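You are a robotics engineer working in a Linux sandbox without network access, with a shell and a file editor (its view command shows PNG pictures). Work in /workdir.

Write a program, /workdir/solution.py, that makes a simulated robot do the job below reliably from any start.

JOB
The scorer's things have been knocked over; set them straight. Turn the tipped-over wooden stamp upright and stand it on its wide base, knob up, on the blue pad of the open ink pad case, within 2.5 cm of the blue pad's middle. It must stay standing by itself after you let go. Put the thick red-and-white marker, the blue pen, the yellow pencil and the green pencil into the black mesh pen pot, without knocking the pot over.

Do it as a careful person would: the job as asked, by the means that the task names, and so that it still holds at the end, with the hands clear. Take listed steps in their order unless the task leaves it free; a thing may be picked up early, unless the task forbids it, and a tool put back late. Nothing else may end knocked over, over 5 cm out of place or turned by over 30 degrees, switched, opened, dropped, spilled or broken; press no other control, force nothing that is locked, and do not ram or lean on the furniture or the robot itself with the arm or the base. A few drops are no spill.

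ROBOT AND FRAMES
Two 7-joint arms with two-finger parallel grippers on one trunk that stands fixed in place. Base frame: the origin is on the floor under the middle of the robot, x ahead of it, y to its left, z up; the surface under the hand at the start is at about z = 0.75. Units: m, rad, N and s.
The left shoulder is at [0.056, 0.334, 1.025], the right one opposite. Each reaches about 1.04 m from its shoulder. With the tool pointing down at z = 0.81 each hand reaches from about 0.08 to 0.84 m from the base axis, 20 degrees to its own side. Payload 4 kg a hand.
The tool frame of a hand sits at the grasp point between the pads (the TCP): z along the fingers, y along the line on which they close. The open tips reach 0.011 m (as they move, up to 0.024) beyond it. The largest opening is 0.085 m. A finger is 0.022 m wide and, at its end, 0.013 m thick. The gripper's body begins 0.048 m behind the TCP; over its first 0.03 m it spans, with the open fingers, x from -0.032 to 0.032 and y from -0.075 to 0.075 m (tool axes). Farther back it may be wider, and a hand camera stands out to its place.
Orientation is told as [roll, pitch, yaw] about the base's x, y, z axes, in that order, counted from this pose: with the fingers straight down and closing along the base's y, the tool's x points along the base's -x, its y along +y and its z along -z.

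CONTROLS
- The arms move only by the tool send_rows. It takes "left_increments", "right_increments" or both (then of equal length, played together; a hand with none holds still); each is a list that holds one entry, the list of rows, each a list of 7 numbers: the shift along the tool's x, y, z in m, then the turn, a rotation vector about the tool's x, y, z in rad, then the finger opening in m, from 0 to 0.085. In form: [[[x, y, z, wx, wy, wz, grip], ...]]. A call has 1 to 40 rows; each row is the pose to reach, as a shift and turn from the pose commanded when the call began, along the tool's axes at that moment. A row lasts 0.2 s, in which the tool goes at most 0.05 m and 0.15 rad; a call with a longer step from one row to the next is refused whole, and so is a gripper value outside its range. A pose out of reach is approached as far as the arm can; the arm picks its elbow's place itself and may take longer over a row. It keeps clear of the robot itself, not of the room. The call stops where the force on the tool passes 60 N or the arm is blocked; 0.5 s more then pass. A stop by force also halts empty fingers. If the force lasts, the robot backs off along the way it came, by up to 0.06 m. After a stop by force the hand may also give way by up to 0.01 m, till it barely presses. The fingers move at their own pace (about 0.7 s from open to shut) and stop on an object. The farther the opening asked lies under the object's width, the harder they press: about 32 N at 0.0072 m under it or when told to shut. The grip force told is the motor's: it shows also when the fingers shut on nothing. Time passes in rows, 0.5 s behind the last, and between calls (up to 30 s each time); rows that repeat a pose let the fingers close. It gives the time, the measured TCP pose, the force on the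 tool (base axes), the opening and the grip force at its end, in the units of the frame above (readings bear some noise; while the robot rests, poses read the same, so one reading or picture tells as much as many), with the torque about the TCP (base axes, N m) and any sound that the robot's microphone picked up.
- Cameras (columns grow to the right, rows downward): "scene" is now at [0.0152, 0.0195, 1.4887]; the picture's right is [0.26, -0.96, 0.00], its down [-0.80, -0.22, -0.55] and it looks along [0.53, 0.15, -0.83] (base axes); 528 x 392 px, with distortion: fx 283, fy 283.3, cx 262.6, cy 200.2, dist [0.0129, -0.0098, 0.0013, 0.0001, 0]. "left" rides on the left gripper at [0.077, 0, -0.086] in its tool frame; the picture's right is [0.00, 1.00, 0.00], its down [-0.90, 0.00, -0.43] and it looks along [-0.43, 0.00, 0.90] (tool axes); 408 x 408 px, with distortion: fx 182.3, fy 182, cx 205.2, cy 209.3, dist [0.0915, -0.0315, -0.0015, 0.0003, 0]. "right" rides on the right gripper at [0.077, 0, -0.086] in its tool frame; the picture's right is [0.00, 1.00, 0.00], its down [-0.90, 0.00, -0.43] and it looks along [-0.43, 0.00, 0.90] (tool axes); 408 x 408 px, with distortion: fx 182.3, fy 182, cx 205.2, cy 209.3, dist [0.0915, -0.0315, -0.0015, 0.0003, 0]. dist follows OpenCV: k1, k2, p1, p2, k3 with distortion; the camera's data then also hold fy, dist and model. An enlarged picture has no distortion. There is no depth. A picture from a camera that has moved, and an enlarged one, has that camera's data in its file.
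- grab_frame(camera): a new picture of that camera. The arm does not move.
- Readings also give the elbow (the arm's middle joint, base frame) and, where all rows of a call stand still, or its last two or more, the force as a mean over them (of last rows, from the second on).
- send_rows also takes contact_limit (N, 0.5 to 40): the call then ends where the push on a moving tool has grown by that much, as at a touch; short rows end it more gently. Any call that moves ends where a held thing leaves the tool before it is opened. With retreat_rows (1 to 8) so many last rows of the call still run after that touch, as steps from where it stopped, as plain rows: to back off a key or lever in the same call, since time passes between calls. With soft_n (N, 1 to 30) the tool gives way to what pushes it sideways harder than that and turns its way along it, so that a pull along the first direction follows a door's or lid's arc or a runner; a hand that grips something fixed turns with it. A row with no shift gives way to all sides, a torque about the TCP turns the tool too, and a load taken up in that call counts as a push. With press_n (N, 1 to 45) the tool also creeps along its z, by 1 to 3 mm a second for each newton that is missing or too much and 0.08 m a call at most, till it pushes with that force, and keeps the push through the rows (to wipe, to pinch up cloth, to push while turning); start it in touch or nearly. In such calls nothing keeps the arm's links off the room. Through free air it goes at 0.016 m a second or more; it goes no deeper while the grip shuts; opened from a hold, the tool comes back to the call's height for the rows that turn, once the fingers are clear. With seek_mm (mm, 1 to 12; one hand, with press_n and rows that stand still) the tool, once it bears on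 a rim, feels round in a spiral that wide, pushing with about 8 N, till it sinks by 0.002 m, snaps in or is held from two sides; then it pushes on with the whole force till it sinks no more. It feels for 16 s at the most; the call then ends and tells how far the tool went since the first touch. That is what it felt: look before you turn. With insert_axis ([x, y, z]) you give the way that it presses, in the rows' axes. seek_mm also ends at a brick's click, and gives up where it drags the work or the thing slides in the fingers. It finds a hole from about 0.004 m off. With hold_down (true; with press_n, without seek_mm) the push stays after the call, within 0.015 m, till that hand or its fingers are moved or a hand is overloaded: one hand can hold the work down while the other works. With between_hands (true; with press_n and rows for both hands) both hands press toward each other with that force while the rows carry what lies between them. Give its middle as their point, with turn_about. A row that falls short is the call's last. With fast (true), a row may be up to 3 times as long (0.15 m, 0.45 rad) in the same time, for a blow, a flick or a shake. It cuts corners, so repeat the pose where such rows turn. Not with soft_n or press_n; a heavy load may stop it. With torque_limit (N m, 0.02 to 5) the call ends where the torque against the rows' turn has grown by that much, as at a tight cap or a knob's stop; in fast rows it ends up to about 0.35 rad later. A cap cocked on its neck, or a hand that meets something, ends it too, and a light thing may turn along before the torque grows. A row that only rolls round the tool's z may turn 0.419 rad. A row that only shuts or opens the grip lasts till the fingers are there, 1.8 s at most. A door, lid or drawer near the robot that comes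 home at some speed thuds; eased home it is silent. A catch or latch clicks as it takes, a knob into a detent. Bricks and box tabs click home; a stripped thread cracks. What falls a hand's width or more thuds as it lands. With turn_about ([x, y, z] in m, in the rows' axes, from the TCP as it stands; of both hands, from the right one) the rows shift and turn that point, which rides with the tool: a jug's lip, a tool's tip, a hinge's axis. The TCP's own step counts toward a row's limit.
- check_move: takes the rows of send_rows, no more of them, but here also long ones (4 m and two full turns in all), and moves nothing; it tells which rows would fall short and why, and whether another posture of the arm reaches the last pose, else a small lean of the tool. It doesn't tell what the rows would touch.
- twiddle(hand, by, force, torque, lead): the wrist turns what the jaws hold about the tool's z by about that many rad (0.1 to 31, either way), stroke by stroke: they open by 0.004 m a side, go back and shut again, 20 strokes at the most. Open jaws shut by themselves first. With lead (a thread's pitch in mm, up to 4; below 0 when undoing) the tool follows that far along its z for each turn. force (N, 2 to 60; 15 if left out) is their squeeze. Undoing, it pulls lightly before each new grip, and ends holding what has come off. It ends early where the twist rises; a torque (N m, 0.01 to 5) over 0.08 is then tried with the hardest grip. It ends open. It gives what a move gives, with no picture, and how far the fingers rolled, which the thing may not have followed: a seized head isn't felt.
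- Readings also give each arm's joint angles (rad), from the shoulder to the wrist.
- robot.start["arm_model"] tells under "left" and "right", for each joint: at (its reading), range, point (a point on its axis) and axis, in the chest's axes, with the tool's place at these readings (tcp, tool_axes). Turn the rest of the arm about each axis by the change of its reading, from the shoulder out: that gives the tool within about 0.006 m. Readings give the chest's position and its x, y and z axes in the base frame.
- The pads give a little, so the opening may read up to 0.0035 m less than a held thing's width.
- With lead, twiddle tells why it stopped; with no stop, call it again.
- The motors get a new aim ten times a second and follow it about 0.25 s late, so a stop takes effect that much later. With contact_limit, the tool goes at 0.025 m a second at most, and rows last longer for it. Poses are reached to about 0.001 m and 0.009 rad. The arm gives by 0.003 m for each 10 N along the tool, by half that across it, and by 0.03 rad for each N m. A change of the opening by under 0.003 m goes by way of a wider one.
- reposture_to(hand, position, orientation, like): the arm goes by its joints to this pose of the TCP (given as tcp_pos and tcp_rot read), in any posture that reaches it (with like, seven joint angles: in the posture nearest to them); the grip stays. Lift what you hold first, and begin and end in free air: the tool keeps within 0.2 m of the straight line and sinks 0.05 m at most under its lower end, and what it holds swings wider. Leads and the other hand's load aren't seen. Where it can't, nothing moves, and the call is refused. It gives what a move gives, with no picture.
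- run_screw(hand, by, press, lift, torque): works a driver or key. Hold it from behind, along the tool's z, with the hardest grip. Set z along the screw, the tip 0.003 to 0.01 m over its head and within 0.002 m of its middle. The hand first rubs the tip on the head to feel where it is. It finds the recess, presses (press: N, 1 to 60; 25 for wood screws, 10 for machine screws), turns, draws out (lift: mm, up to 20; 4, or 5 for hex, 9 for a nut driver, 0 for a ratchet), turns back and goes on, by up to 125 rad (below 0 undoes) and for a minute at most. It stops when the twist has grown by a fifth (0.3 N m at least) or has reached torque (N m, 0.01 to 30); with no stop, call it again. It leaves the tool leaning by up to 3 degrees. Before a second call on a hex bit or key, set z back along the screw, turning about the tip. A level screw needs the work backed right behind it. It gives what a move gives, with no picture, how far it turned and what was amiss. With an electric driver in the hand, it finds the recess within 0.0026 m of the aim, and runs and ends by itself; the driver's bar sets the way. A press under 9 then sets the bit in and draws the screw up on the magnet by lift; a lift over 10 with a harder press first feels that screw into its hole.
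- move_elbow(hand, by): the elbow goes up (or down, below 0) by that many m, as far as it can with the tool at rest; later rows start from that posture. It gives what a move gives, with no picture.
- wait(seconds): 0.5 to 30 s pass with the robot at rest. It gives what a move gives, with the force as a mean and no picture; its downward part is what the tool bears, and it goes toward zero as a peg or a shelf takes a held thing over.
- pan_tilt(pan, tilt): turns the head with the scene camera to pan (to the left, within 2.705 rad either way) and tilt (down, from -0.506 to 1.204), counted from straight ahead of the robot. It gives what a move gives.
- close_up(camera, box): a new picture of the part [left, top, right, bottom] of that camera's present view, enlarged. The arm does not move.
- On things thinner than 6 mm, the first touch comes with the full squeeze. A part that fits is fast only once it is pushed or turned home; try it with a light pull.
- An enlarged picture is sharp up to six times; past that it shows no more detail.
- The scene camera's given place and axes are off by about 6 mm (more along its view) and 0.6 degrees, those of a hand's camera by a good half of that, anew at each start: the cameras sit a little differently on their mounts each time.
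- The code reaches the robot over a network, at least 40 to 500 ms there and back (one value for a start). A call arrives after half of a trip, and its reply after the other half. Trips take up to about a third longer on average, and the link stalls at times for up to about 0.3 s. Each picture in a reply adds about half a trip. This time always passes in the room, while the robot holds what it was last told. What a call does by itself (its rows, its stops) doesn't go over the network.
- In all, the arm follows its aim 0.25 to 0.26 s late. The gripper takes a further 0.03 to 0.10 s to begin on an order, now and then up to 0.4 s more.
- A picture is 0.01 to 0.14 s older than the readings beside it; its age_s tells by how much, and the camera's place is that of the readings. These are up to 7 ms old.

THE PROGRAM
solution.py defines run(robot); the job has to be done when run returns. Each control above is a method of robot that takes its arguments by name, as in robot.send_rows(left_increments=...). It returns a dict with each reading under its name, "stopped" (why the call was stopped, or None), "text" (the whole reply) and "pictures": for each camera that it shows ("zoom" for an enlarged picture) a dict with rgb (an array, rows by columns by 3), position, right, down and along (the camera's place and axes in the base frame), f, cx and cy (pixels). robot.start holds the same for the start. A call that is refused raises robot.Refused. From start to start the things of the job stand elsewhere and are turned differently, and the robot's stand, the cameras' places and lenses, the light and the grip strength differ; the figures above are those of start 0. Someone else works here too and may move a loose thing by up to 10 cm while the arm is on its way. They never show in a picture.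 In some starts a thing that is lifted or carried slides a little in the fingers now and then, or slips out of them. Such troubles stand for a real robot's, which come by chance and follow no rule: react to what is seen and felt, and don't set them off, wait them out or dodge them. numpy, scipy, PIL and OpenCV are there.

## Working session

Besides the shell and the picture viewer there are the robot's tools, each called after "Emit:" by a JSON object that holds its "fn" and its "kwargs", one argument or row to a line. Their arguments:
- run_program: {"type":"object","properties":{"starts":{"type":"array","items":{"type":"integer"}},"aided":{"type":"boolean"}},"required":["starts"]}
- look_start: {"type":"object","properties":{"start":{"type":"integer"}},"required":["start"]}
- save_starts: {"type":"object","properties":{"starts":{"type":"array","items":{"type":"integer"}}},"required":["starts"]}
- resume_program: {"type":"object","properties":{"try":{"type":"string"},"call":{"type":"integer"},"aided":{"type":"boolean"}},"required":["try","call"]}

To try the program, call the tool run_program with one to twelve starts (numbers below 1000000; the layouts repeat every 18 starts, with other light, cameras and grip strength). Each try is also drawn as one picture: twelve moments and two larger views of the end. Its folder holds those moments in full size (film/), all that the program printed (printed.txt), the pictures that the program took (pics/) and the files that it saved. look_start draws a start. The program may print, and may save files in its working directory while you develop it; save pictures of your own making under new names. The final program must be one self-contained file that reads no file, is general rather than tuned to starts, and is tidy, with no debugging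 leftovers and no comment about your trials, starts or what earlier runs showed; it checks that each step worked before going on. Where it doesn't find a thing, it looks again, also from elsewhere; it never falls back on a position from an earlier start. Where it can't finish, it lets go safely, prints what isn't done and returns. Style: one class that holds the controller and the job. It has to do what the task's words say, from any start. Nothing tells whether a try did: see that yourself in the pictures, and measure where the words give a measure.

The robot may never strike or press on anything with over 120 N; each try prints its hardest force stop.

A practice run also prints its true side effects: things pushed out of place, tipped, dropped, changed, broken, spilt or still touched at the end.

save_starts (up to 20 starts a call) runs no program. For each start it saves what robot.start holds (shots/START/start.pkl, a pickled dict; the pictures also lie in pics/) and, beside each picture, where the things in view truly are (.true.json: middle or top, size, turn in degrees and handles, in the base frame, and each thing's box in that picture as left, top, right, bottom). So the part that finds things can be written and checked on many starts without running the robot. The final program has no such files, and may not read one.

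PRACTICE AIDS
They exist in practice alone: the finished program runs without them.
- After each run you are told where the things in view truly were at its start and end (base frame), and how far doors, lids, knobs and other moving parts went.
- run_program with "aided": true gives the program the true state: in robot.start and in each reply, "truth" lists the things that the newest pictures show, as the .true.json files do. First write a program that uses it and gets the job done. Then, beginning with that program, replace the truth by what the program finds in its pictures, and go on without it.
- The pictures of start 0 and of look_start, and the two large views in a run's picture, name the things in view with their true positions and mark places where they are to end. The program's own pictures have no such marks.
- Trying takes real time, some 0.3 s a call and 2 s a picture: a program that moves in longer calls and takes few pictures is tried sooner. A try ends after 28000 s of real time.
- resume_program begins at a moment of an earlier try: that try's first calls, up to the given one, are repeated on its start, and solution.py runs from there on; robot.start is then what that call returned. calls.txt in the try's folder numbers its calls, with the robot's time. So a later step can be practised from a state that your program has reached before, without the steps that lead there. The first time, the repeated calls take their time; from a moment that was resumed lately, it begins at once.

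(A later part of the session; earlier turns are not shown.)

View /workdir/dev/m0.png

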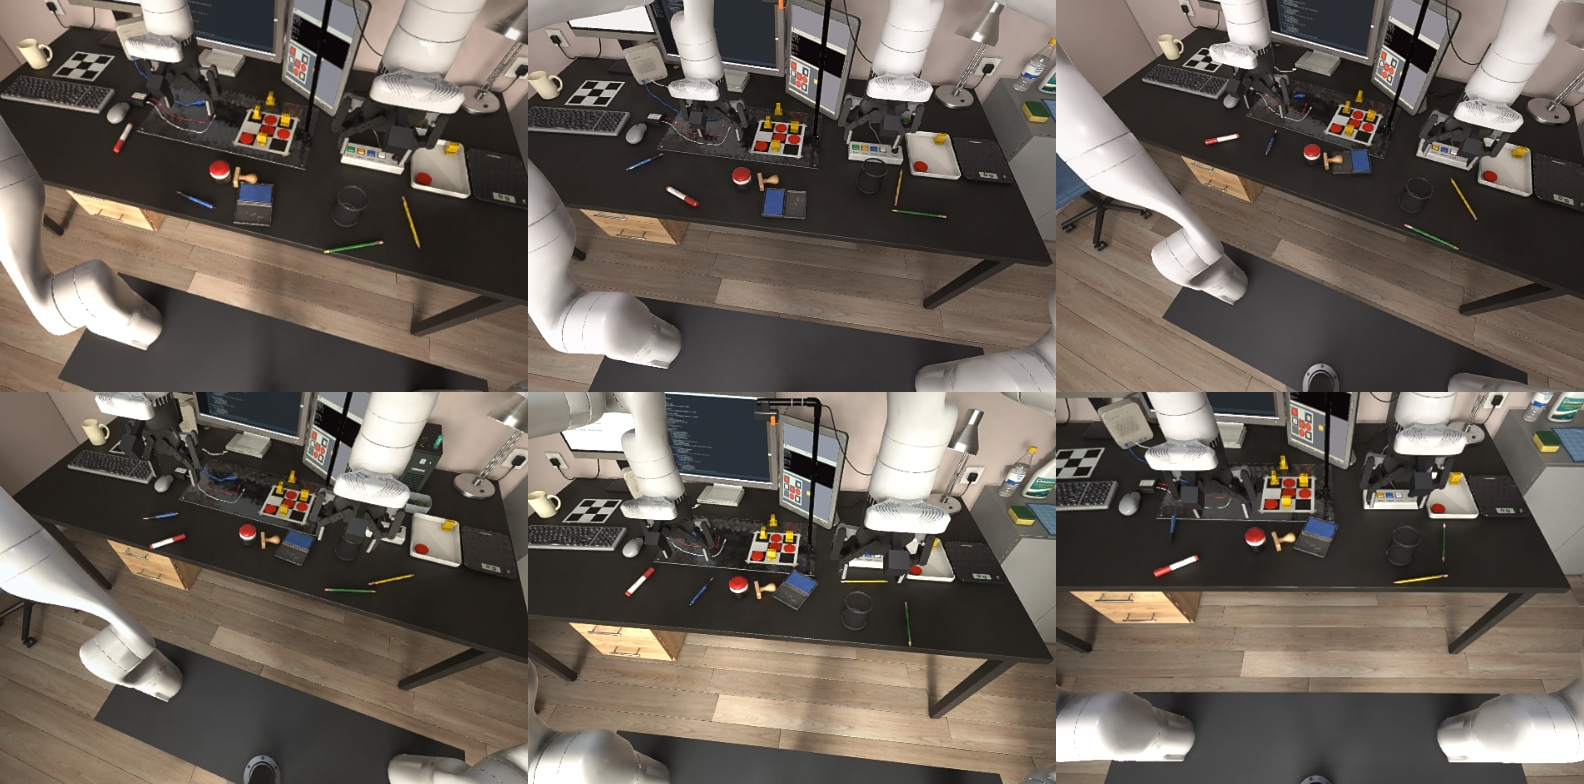

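View /workdir/dev/m1.png

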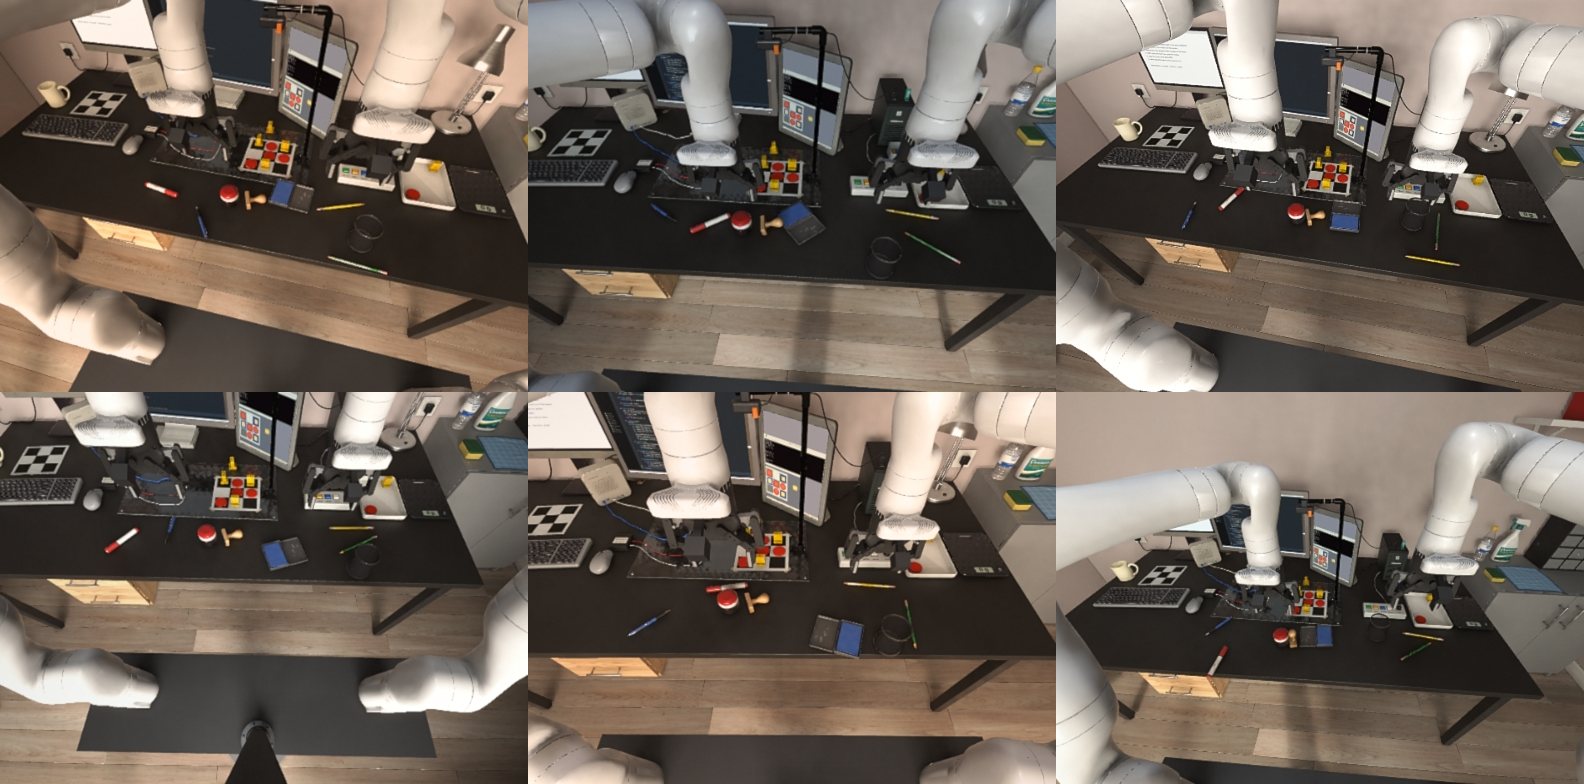

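View /workdir/dev/m2.png

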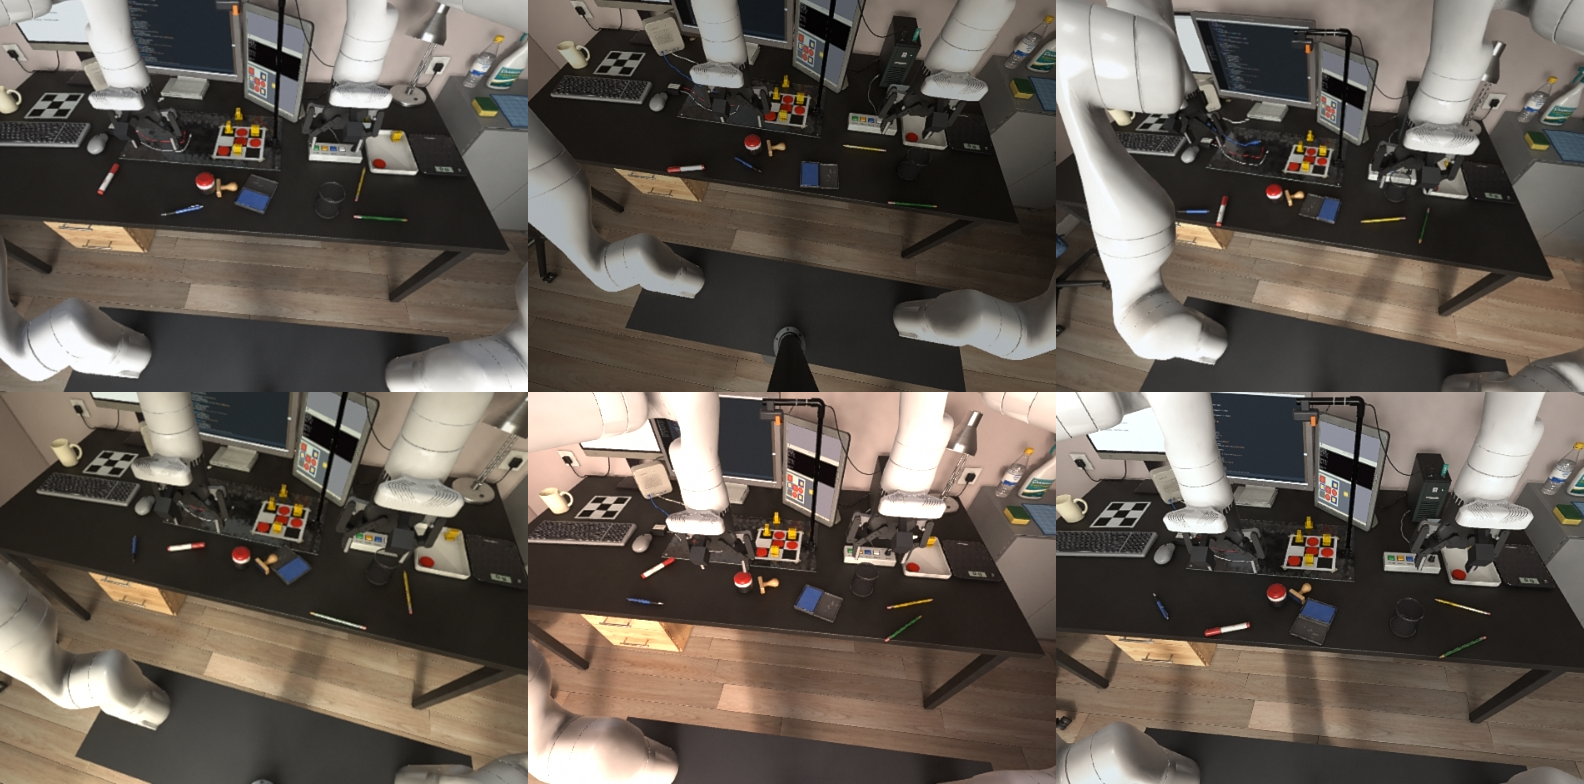

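```bash
cd /workdir; cat > solution.py <<'E'
import numpy as np, os, time, pickle
from scipy.spatial.transform import Rotation as Rot
R0=np.diag([-1.,1,-1])
def rot(rpy): return Rot.from_euler('xyz',rpy).as_matrix()@R0
def run(robot):
    print(os.getcwd(), os.listdir('.'), os.path.exists('/workdir/dev'), os.cpu_count())
    print([a for a in dir(robot) if not a.startswith('_')])
    s=robot.start
    print(s['truth'])
    st={'r':s}
    def move(hand,p,R,g=0.085):
        r=st['r']
        p0=np.array(r[hand+'_tcp_pos']);Q=rot(r[hand+'_tcp_rot'])
        d=Q.T@(np.array(p)-p0); w=Rot.from_matrix(Q.T@R).as_rotvec()
        n=int(max(np.linalg.norm(d)/0.04,np.linalg.norm(w)/0.13))+1
        rows=[list(d*k/n)+list(w*k/n)+[g] for k in range(1,n+1)]
        t=time.time()
        print(robot.check_move(**{hand+'_increments':[rows]})['text'],time.time()-t)
        t=time.time()
        r=robot.send_rows(**{hand+'_increments':[rows]})
        print(r['text'],list(r.keys()),list(r['pictures'].keys()),time.time()-t)
        st['r']=r
    def zoom(cam,P,half):
        c=robot.grab_frame(camera=cam)['pictures'][cam]
        d=np.array(P)-c['position']; z=d@c['along']
        u=c['cx']+c['f']*d@c['right']/z; v=c['cy']+c['f']*d@c['down']/z
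        t=time.time()
        r=robot.close_up(camera=cam,box=[int(u-half),int(v-half),int(u+half),int(v+half)])
        print(r['text'],{k:(v if k!='rgb' else v.shape) for k,v in r['pictures']['zoom'].items()},list(r.keys()),time.time()-t)
    zoom('scene',[0.52,0.22,0.76],44)
    zoom('scene',[0.5,-0.107,0.79],44)
    move('left',[0.55,0.22,0.92],R0)
    zoom('left',[0.546,0.219,0.766],70)
    zoom('left',[0.47,0.17,0.766],100)
    move('right',[0.52,-0.13,0.97],R0)
    zoom('right',[0.5,-0.107,0.8],70)
    zoom('scene',[0.52,-0.13,1.0],100)
    print(robot.pan_tilt(pan=0.0,tilt=0.6)['text'])
    zoom('scene',[0.8,0.15,1.0],130)
E
```

```text
(no output)
```

Emit:
{"fn": "run_program", "kwargs": {
  "starts": [0],
  "aided": true
}}

```text
start 0: the program ran to its end; ended at 7 s after 19 calls; force stops 0; side effects: none; picture: runs/002_start0/film.png
truly, at the start (base frame, m): rubber stamp middle [0.546, 0.219, 0.766], turned 9.0 degrees; ink pad top [0.499, 0.173, 0.764], turned 100.0 degrees; marker pen middle [0.609, 0.703, 0.759], turned -171.0 degrees; pen pot middle [0.5, -0.107, 0.799], turned 94.0 degrees; pen middle [0.43, 0.348, 0.755], turned 80.0 degrees; pencil middle [0.532, -0.298, 0.754], turned -165.0 degrees; pencil middle [0.401, -0.142, 0.754], turned 115.0 degrees; dial middle [0.535, 0.301, 0.798], turned to 0.0 degrees (shut 0.0, open 355.0); kitchen timer middle [0.535, 0.301, 0.767], turned -91.0 degrees; ink pad middle [0.463, 0.167, 0.758], turned 100.0 degrees; top brick middle [0.725, 0.214, 0.787], turned -92.0 degrees; middle brick middle [0.725, 0.214, 0.777], turned -92.0 degrees; lower brick middle [0.725, 0.214, 0.768], turned -92.0 degrees; block middle [0.717, 0.214, 0.758], turned -92.0 degrees;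 disc middle [0.728, 0.274, 0.756], turned -40.0 degrees
truly, at the end (base frame, m): rubber stamp middle [0.546, 0.219, 0.766], turned 9.0 degrees; ink pad top [0.499, 0.173, 0.764], turned 100.0 degrees; marker pen middle [0.609, 0.703, 0.759], turned -171.0 degrees; pen pot middle [0.5, -0.107, 0.799], turned 94.0 degrees; pen middle [0.43, 0.348, 0.755], turned 80.0 degrees; pencil middle [0.532, -0.298, 0.754], turned -165.0 degrees; pencil middle [0.401, -0.142, 0.754], turned 115.0 degrees; dial middle [0.535, 0.301, 0.798], turned to 0.0 degrees (shut 0.0, open 355.0); kitchen timer middle [0.535, 0.301, 0.767], turned -91.0 degrees; ink pad middle [0.463, 0.167, 0.758], turned 100.0 degrees; top brick middle [0.725, 0.214, 0.787], turned -92.0 degrees; middle brick middle [0.725, 0.214, 0.777], turned -92.0 degrees; lower brick middle [0.725, 0.214, 0.768], turned -92.0 degrees; block middle [0.717, 0.214, 0.758], turned -92.0 degrees; foot brick middle [0.733, 0.213, 0.758], turned -92.0 degrees; disc middle [0.728, 0.274, 0.756], turned -40.0 degrees
truly, parts that move: dial turns from 0 (shut) to 355 (open) degrees: 0 at the start, 0 to 0 on the way, 0 at the end
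0.0, 0.0, 1.0]]
head pan, tilt: [0.267, 0.986] ['stopped', 'text', 'clock', 'left_tcp_pos', 'left_tcp_rot', 'left_force', 'left_ft_torque', 'left_grip_width', 'left_grip_force', 'left_joint angles', 'left_elbow', 'right_tcp_pos', 'right_tcp_rot', 'right_force', 'right_ft_torque', 'right_grip_width', 'right_grip_force', 'right_joint angles', 'right_elbow', "right joints allow a turn about the tool's z of", 'chest position', 'chest axes', 'head pan, tilt', 'truth', 'pictures'] [] 2.4512951374053955
2.96 times; it has an f, cx and cy of its own {'position': array([ 0.4433, -0.1318,  1.0555]), 'right': array([-1.6e-03,  1.0e+00, -4.0e-04]), 'down': array([0.9026, 0.0015, 0.4305]), 'along': array([ 4.305e-01,  3.000e-04, -9.026e-01]), 'f': 539.6, 'cx': 153.2, 'cy': 324.2, 'age_s': 0.029, 'rgb': (408, 408, 3)} ['stopped', 'text', '2.96 times; it has an f, cx and cy of its own', 'truth', 'pictures'] 0.990276575088501
1.97 times; it has an f, cx and cy of its own {'position': array([0.0152, 0.0195, 1.4887]), 'right': array([ 0.2645, -0.9644,  0.    ]), 'down': array([-0.8039, -0.2205, -0.5524]), 'along': array([ 0.5328,  0.1461, -0.8336]), 'f': 556.8, 'cx': 29.6, 'cy': 285.2, 'age_s': 0.04, 'rgb': (393, 528, 3)} ['stopped', 'text', '1.97 times; it has an f, cx and cy of its own', 'truth', 'pictures'] 1.3546175956726074
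clock: 6.8
left_tcp_pos: [0.5489, 0.2187, 0.9213]
left_tcp_rot: [0.0, 0.0, 0.0]
left_force: [-0.2, 0.5, 0.0]
left_ft_torque: [0.02, 0.03, -0.02]
left_grip_width: 0.0852
left_grip_force: 0.0
left_joint angles: [-0.405, 0.955, -1.316, 1.477, 0.925, 1.419, 2.203]
left_elbow: [0.3683, 0.4734, 1.2724]
right_tcp_pos: [0.52, -0.131, 0.9701]
right_tcp_rot: [0.0, 0.0, 0.0]
right_force: [-0.8, 0.8, -0.2]
right_ft_torque: [-0.03, 0.01, 0.01]
right_grip_width: 0.0852
right_grip_force: 0.1
right_joint angles: [0.445, 0.513, 0.063, 1.419, -0.033, 1.21, 2.763]
right_elbow: [0.2518, -0.2457, 1.3916]
chest position: [-0.0001, -0.0002, 1.0248]
chest axes: [[1.0, 0.0, 0.0], [0.0, 1.0, 0.0], [0.0, 0.0, 1.0]]
head pan, tilt: [0.002, 0.6]
1.52 times; it has an f, cx and cy of its own {'position': array([3.7200e-02, 1.0000e-04, 1.5213e+00]), 'right': array([ 9.e-04, -1.e+00,  0.e+00]), 'down': array([-5.650e-01, -5.000e-04, -8.251e-01]), 'along': array([ 8.251e-01,  7.000e-04, -5.650e-01]), 'f': 429.0, 'cx': 334.2, 'cy': 198.5, 'age_s': 0.03, 'rgb': (393, 528, 3)} ['stopped', 'text', '1.52 times; it has an f, cx and cy of its own', 'truth', 'pictures'] 1.5913872718811035
```

```bash
cd /workdir; ls runs/002_start0 runs/002_start0/pics; cat runs/002_start0/calls.txt; cut -c1-600 runs/002_start0/printed.txt | head -50; cat runs/002_start0/pics/002*.json
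```

```text
runs/002_start0:
calls.txt
film
film.png
pics
printed.txt
solution.py

runs/002_start0/pics:
000_left.json
000_left.png
000_right.json
000_right.png
000_scene.json
000_scene.png
001_scene.json
001_scene.png
002_zoom.json
002_zoom.png
003_scene.json
003_scene.png
004_zoom.json
004_zoom.png
007_left.json
007_left.png
008_zoom.json
008_zoom.png
009_left.json
009_left.png
010_zoom.json
010_zoom.png
013_right.json
013_right.png
014_zoom.json
014_zoom.png
015_scene.json
015_scene.png
016_zoom.json
016_zoom.png
018_scene.json
018_scene.png
019_zoom.json
019_zoom.png
1 0.1 s grab_frame
2 0.2 s close_up
3 0.3 s grab_frame
4 0.5 s close_up
5 0.6 s check_move
6 2.5 s send_rows
7 2.6 s grab_frame
8 2.7 s close_up
9 2.8 s grab_frame
10 2.9 s close_up
11 3.0 s check_move
12 5.0 s send_rows
13 5.1 s grab_frame
14 5.2 s close_up
15 5.3 s grab_frame
16 5.5 s close_up
17 6.8 s pan_tilt
18 6.9 s grab_frame
19 7.0 s close_up
/workdir/runs/002_start0 ['.link', 'solution.py', 'printed.txt', 'pics'] True 2
['Refused', 'start']
[{'name': 'rubber stamp', 'centre': [0.546, 0.219, 0.766], 'size': [0.062, 0.032, 0.078], 'yaw': 9.0, 'tilt': 89, 'foot_top_z': [0.749, 0.782], 'handles': [[0.549, 0.197, 0.766]]}, {'name': 'ink pad', 'top': [0.499, 0.173, 0.764], 'size': [0.096, 0.058], 'yaw': 100.0}, {'name': 'marker pen', 'centre': [0.609, 0.703, 0.759], 'size': [0.135, 0.02, 0.018], 'yaw': -171.0, 'tilt': 0, 'foot_top_z': [0.75, 0.768]}, {'name': 'pen pot', 'centre': [0.5, -0.107, 0.799], 'size': [0.08, 0.08, 0.098], 'yaw': 94.0, 'tilt': 0, 'foot_top_z': [0.75, 0.848]}, {'name': 'pen', 'centre': [0.43, 0.348, 0.755], 'size
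4.47 times; it has an f, cx and cy of its own {'position': array([0.0152, 0.0195, 1.4887]), 'right': array([ 0.2645, -0.9644,  0.    ]), 'down': array([-0.8039, -0.2205, -0.5524]), 'along': array([ 0.5327,  0.1461, -0.8336]), 'f': 1264.7, 'cx': 351.3, 'cy': 264.2, 'age_s': 0.022, 'rgb': (393, 528, 3)} ['stopped', 'text', '4.47 times; it has an f, cx and cy of its own', 'truth', 'pictures'] 1.5393097400665283
4.47 times; it has an f, cx and cy of its own {'position': array([0.0152, 0.0195, 1.4887]), 'right': array([ 0.2645, -0.9644,  0.    ]), 'down': array([-0.8039, -0.2205, -0.5524]), 'along': array([ 0.5327,  0.1461, -0.8336]), 'f': 1265.9, 'cx': -117.4, 'cy': 161.5, 'age_s': 0.028, 'rgb': (393, 528, 3)} ['stopped', 'text', '4.47 times; it has an f, cx and cy of its own', 'truth', 'pictures'] 1.179739236831665
every row is in reach 0.3679382801055908
clock: 2.5
left_tcp_pos: [0.549, 0.2183, 0.9209]
left_tcp_rot: [0.0, 0.002, 0.0]
left_force: [0.5, 0.4, -0.6]
left_ft_torque: [-0.03, 0.01, 0.02]
left_grip_width: 0.0852
left_grip_force: 0.1
left_joint angles: [-0.401, 0.955, -1.314, 1.475, 0.925, 1.421, 2.203]
left_elbow: [0.3678, 0.4738, 1.2717]
right_tcp_pos: [0.3698, -0.0692, 1.1527]
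right_tcp_rot: [0.0, 0.0, 0.0]
right_force: [-0.2, 0.0, 0.1]
right_ft_torque: [0.02, 0.01, 0.03]
right_grip_width: 0.0852
right_grip_force: 0.0
right_joint angles: [0.698, 0.22, 0.002, 1.265, 0.0, 1.656, 2.445]
right_elbow: [0.1345, -0.2754, 1.4338]
left joints allow a turn about the tool's z of: [1.047, -6.283]
chest position: [-0.0001, -0.0002, 1.0248]
chest axes: [[1.0, -0.0001, 0.0], [0.0001, 1.0, 0.0], [0.0, 0.0, 1.0]]
head pan, tilt: [0.267, 0.986] ['stopped', 'text', 'clock', 'left_tcp_pos', 'left_tcp_rot', 'left_force', 'left_ft_torque', 'left_grip_width', 'left_grip_force', 'left_joint angles', 'left_elbow', 'right_tcp_pos', 'right_tcp_rot', 'right_force', 'right_ft_torque', 'right_grip_width', 'right_grip_force', 'right_joint angles', 'right_elbow', "left joints allow a turn about the tool's z of", 'chest position', 'chest axes', 'head pan, tilt', 'truth', 'pictures'] [] 2.1156134605407715
2.96 times; it has an f, cx and cy of its own {'position': array([0.4717, 0.2194, 1.007 ]), 'right': array([-1.9e-03,  1.0e+00, -5.0e-04]), 'down': array([0.9022, 0.0019, 0.4313]), 'along': array([ 4.313e-01,  3.000e-04, -9.022e-01]), 'f': 538.9, 'cx': 207.4, 'cy': 281.4, 'age_s': 0.045, 'rgb': (408, 408, 3)} ['stopped', 'text', '2.96 times; it has an f, cx and cy of its own', 'truth', 'pictures'] 1.1597144603729248
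2.10 times; it has an f, cx and cy of its own {'position': array([0.4716, 0.2196, 1.0071]), 'right': array([-2.1e-03,  1.0e+00, -8.0e-04]), 'down': array([0.9021, 0.0022, 0.4317]), 'along': array([ 4.317e-01,  2.000e-04, -9.021e-01]), 'f': 383.6, 'cx': 287.4, 'cy': 380.1, 'age_s': 0.021, 'rgb': (408, 408, 3)} ['stopped', 'text', '2.10 times; it has an f, cx and cy of its own', 'truth', 'pictures'] 0.9643266201019287
every row is in reach 0.38491249084472656
clock: 5.0
left_tcp_pos: [0.5488, 0.2188, 0.9214]
left_tcp_rot: [0.0, 0.0, 0.0]
left_force: [0.2, -0.9, 0.1]
left_ft_torque: [-0.02, 0.05, 0.01]
left_grip_width: 0.0852
left_grip_force: 0.1
left_joint angles: [-0.405, 0.955, -1.316, 1.477, 0.925, 1.419, 2.203]
left_elbow: [0.3683, 0.4734, 1.2724]
right_tcp_pos: [0.5205, -0.1317, 0.9706]
right_tcp_rot: [0.002, 0.002, 0.0]
right_force: [-0.1, 0.4, 0.9]
right_ft_torque: [0.02, -0.01, 0.01]
right_grip_width: 0.0852
right_grip_force: 0.1
right_joint angles: [0.442, 0.515, 0.063, 1.415, -0.035, 1.213, 2.768]
right_elbow: [0.2527, -0.245, 1.3913]
right joints allow a turn about the tool's z of: [6.283, -1.047]
chest position: [-0.0001, -0.0002, 1.0248]
chest axes: [[1.0, 0.0, 0.0], [0.0, 1.0, 0.0], [0.0, 0.0, 1.0]]
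{"position": [0.0152, 0.0195, 1.4887], "right": [0.2645, -0.9644, 0.0], "down": [-0.8039, -0.2205, -0.5524], "along": [0.5327, 0.1461, -0.8336], "f": 1264.7, "cx": 351.3, "cy": 264.2, "age_s": 0.022}
```

View /workdir/runs/002_start0/film.png

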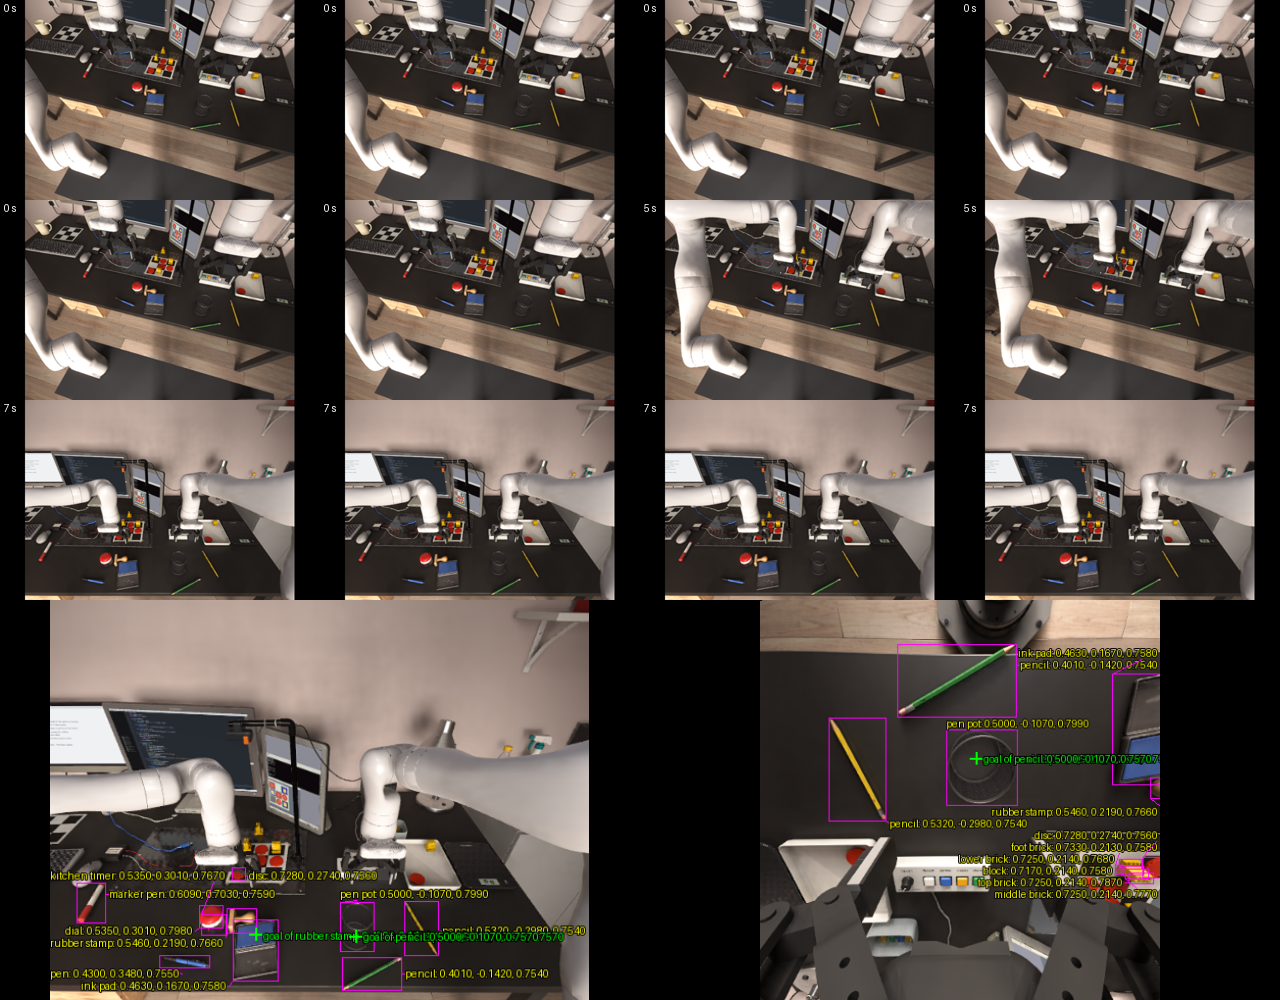

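```bash
cd /workdir; cat > dev/mont.py <<'E'
import sys
from PIL import Image, ImageDraw
def mont(files,out,cols=3,cell=(528,408),label=True):
    rows=(len(files)+cols-1)//cols
    M=Image.new('RGB',(cols*cell[0],rows*cell[1]))
    for i,f in enumerate(files):
        im=Image.open(f).convert('RGB') if isinstance(f,str) else Image.fromarray(f)
        s=min(cell[0]/im.width,cell[1]/im.height)
        if abs(s-1)>0.01: im=im.resize((int(im.width*s),int(im.height*s)),Image.LANCZOS)
        if label and isinstance(f,str): ImageDraw.Draw(im).text((2,2),f[-32:],fill=(0,255,0))
        M.paste(im,((i%cols)*cell[0],(i//cols)*cell[1]))
    M.save(out)
if __name__=='__main__':
    a=sys.argv[1:]
    cols=int(a[0]); w,h=map(int,a[1].split('x'))
    mont(a[2:],'/workdir/dev/m.png',cols,(w,h))
E
python3 dev/mont.py 3 528x408 runs/002_start0/pics/{002_zoom,004_zoom,007_left,008_zoom,010_zoom,014_zoom,016_zoom,019_zoom,013_right}.png
```

```text
(no output)
```

View /workdir/dev/m.png

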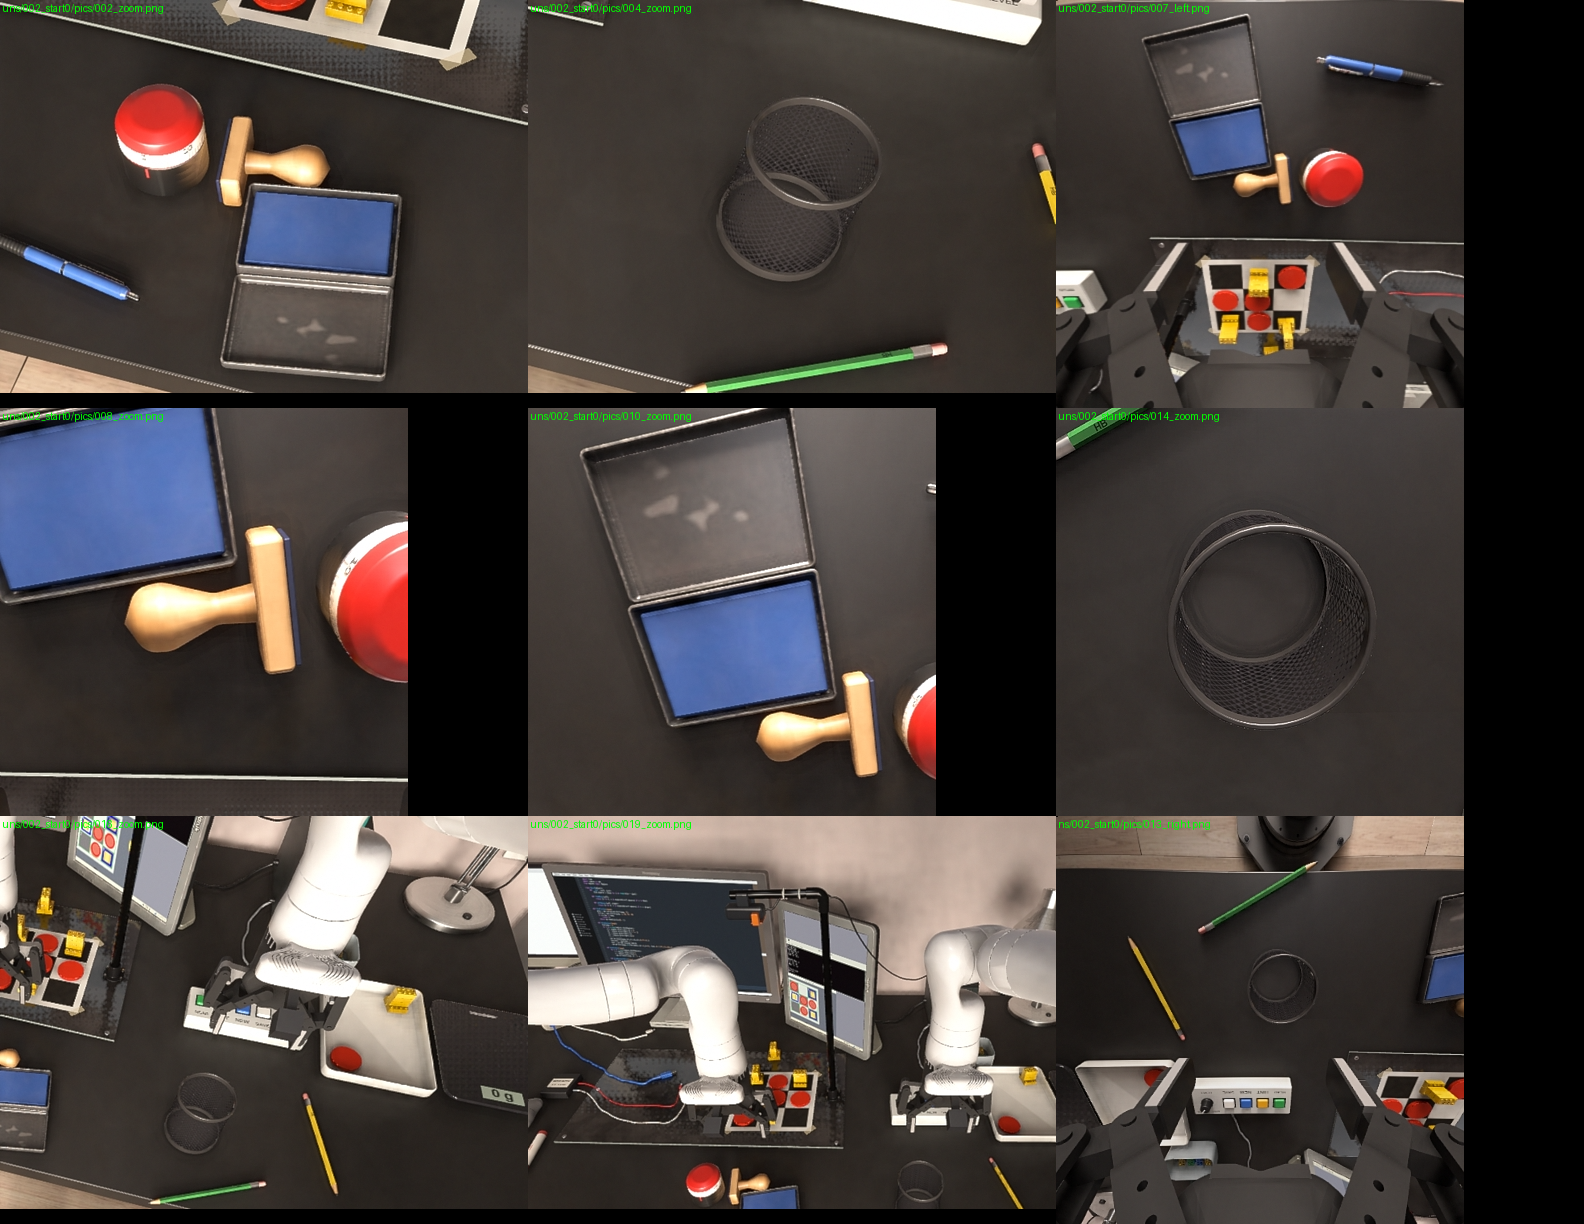

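```bash
cd /workdir; cat > dev/lib.py <<'E'
import numpy as np, json, time, pickle
from scipy.spatial.transform import Rotation as Rot
R0=np.diag([-1.,1,-1])
Z=np.array([0,0,1.])
def rot(rpy): return Rot.from_euler('xyz',rpy).as_matrix()@R0
def rv(v): return Rot.from_rotvec(v).as_matrix()
def unit(v): v=np.asarray(v,float); return v/np.linalg.norm(v)
def proj(c,P):
    d=np.asarray(P,float)-c['position']; z=d@c['along']
    x=d@c['right']/z; y=d@c['down']/z
    if 'dist' in c:
        k1,k2,p1,p2,k3=c['dist']; r2=x*x+y*y; g=1+k1*r2+k2*r2*r2
        x,y=x*g+2*p1*x*y+p2*(r2+2*x*x), y*g+p1*(r2+2*y*y)+2*p2*x*y
    return np.stack([c['cx']+c['f']*x,c['cy']+c.get('fy',c['f'])*y],-1)
def swing(a,b):
    ax=np.cross(a,b); s=np.linalg.norm(ax)
    return np.zeros(3) if s<1e-9 else ax/s*np.arctan2(s,a@b)
class Bot:
    def __init__(s,robot):
        s.robot=robot; s.r=robot.start; s.cam=dict(robot.start.get('pictures',{})); s.grip={'left':0.085,'right':0.085}; s.truth={}
        s.note(robot.start)
    def note(s,r):
        s.last_truth=r.get('truth',[])
    def pose(s,h): return np.array(s.r[h+'_tcp_pos']),rot(s.r[h+'_tcp_rot'])
    def rows(s,h,p,R,wind=0,g=None,v=0.04,w=0.13):
        p0,Q=s.pose(h); g=s.grip[h] if g is None else g
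        sw=swing(Q[:,2],R[:,2]); tw=Rot.from_matrix((rv(sw)@Q).T@R).as_rotvec()[2]+2*np.pi*wind
        d=np.array(p)-p0
        n=int(max(np.linalg.norm(d)/v,np.hypot(np.linalg.norm(sw),tw)/w))+1
        return [(p0+d*k/n, rv(sw*k/n)@Q@rv(Z*tw*k/n)) for k in range(1,n+1)]
    def wind_for(s,h,R,q7=None):
        p0,Q=s.pose(h); sw=swing(Q[:,2],R[:,2]); tw=Rot.from_matrix((rv(sw)@Q).T@R).as_rotvec()[2]
        q=s.r[h+'_joint angles'][6]; sg=1 if h=='left' else -1
        return min((-1,0,1),key=lambda k:abs(q+sg*(tw+2*np.pi*k)))
    def go(s,h,p,R,wind=None,g=None,v=0.04,w=0.13,say=True,**kw):
        if wind is None: wind=s.wind_for(h,R)
        if g is not None: s.grip[h]=g
        P=s.rows(h,p,R,wind,g,v,w)
        for i in range(0,len(P),20):
            p0,Q=s.pose(h) if i==0 else P[i-1]
            rows=[[*map(float,Q.T@(a-p0)),*map(float,Rot.from_matrix(Q.T@B).as_rotvec()),s.grip[h]] for a,B in P[i:i+20]]
            s.r=s.robot.send_rows(**{h+'_increments':[rows]},**kw)
            if s.r['stopped']: print('STOP',s.r['stopped']); break
        a,B=s.pose(h)
        if say: print(f"{s.r['clock']:6.1f} {h} at",a.round(4),'err mm',((a-p)*1000).round(1),'deg',round(np.degrees(Rot.from_matrix(B.T@R).magnitude()),1),'q',s.r[h+'_joint angles'],'elb',s.r[h+'_elbow'],'F',s.r[h+'_force'],'w',s.r[h+'_grip_width'],s.r[h+'_grip_force'],[l for l in s.r['text'].split('\n') if not l.startswith(('left','right','chest','head','clock'))])
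        return s.r
    def fingers(s,h,g):
        s.grip[h]=g
        s.r=s.robot.send_rows(**{h+'_increments':[[[0,0,0,0,0,0,g]]]})
        print('   grip',h,g,'->',s.r[h+'_grip_width'],s.r[h+'_grip_force'],'F',s.r[h+'_force'],s.r['stopped'],[l for l in s.r['text'].split('\n') if not l.startswith(('left','right','chest','head','clock'))])
    def frame(s,cam):
        r=s.robot.grab_frame(camera=cam); s.cam[cam]=r['pictures'][cam]; s.note(r); return s.cam[cam]
    def nominal(s,cam):
        c=dict(s.cam[cam])
        if cam!='scene':
            p,R=s.pose(cam); c['position']=p+R@[0.077,0,-0.086]; c['right']=R[:,1]; c['down']=R@[-0.902,0,-0.431]; c['along']=R@[-0.431,0,0.902]
        return c
    def zoom(s,cam,P,times):
        c=s.nominal(cam); u,v=proj(c,P); H,W=c['rgb'].shape[:2]; a,b=W/times/2,H/times/2
        u=np.clip(u,a,W-a); v=np.clip(v,b,H-b)
        r=s.robot.close_up(camera=cam,box=[int(u-a),int(v-b),int(u+a),int(v+b)]); s.note(r)
        return r['pictures']['zoom']
def find(truth,name,key='centre'): return [t for t in truth if t['name']==name and key in t]
E
cat > solution.py <<'E'
import sys; sys.path.insert(0,'/workdir/dev')
from lib import *
def run(robot):
    b=Bot(robot); T=robot.start['truth']; D={'truth':T}
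    for i,y in enumerate((0.55,0.13,-0.27)): D[f'scene{i}']=b.zoom('scene',[0.57,y,0.75],3)
    b.go('right',[0.45,-0.2,1.1],R0); b.go('left',[0.45,0.4,1.1],R0)
    D['L0']=b.zoom('left',[0.56,0.58,0.75],2); D['L1']=b.zoom('left',[0.56,0.2,0.75],2)
    D['R0']=b.zoom('right',[0.56,0.0,0.75],2); D['R1']=b.zoom('right',[0.56,-0.33,0.75],2)
    st=np.array(find(T,'rubber stamp')[0]['centre']); pot=np.array(find(T,'pen pot')[0]['centre'])
    b.go('left',[st[0],st[1]-0.03,0.95],R0); D['stamp']=b.zoom('left',st+[0,-0.03,0],2)
    b.go('left',[0.45,0.4,1.1],R0)
    b.go('right',[pot[0],pot[1],1.0],R0); D['pot']=b.zoom('right',pot,2)
    pickle.dump(D,open('data.pkl','wb'))
E
```

```text
(no output)
```

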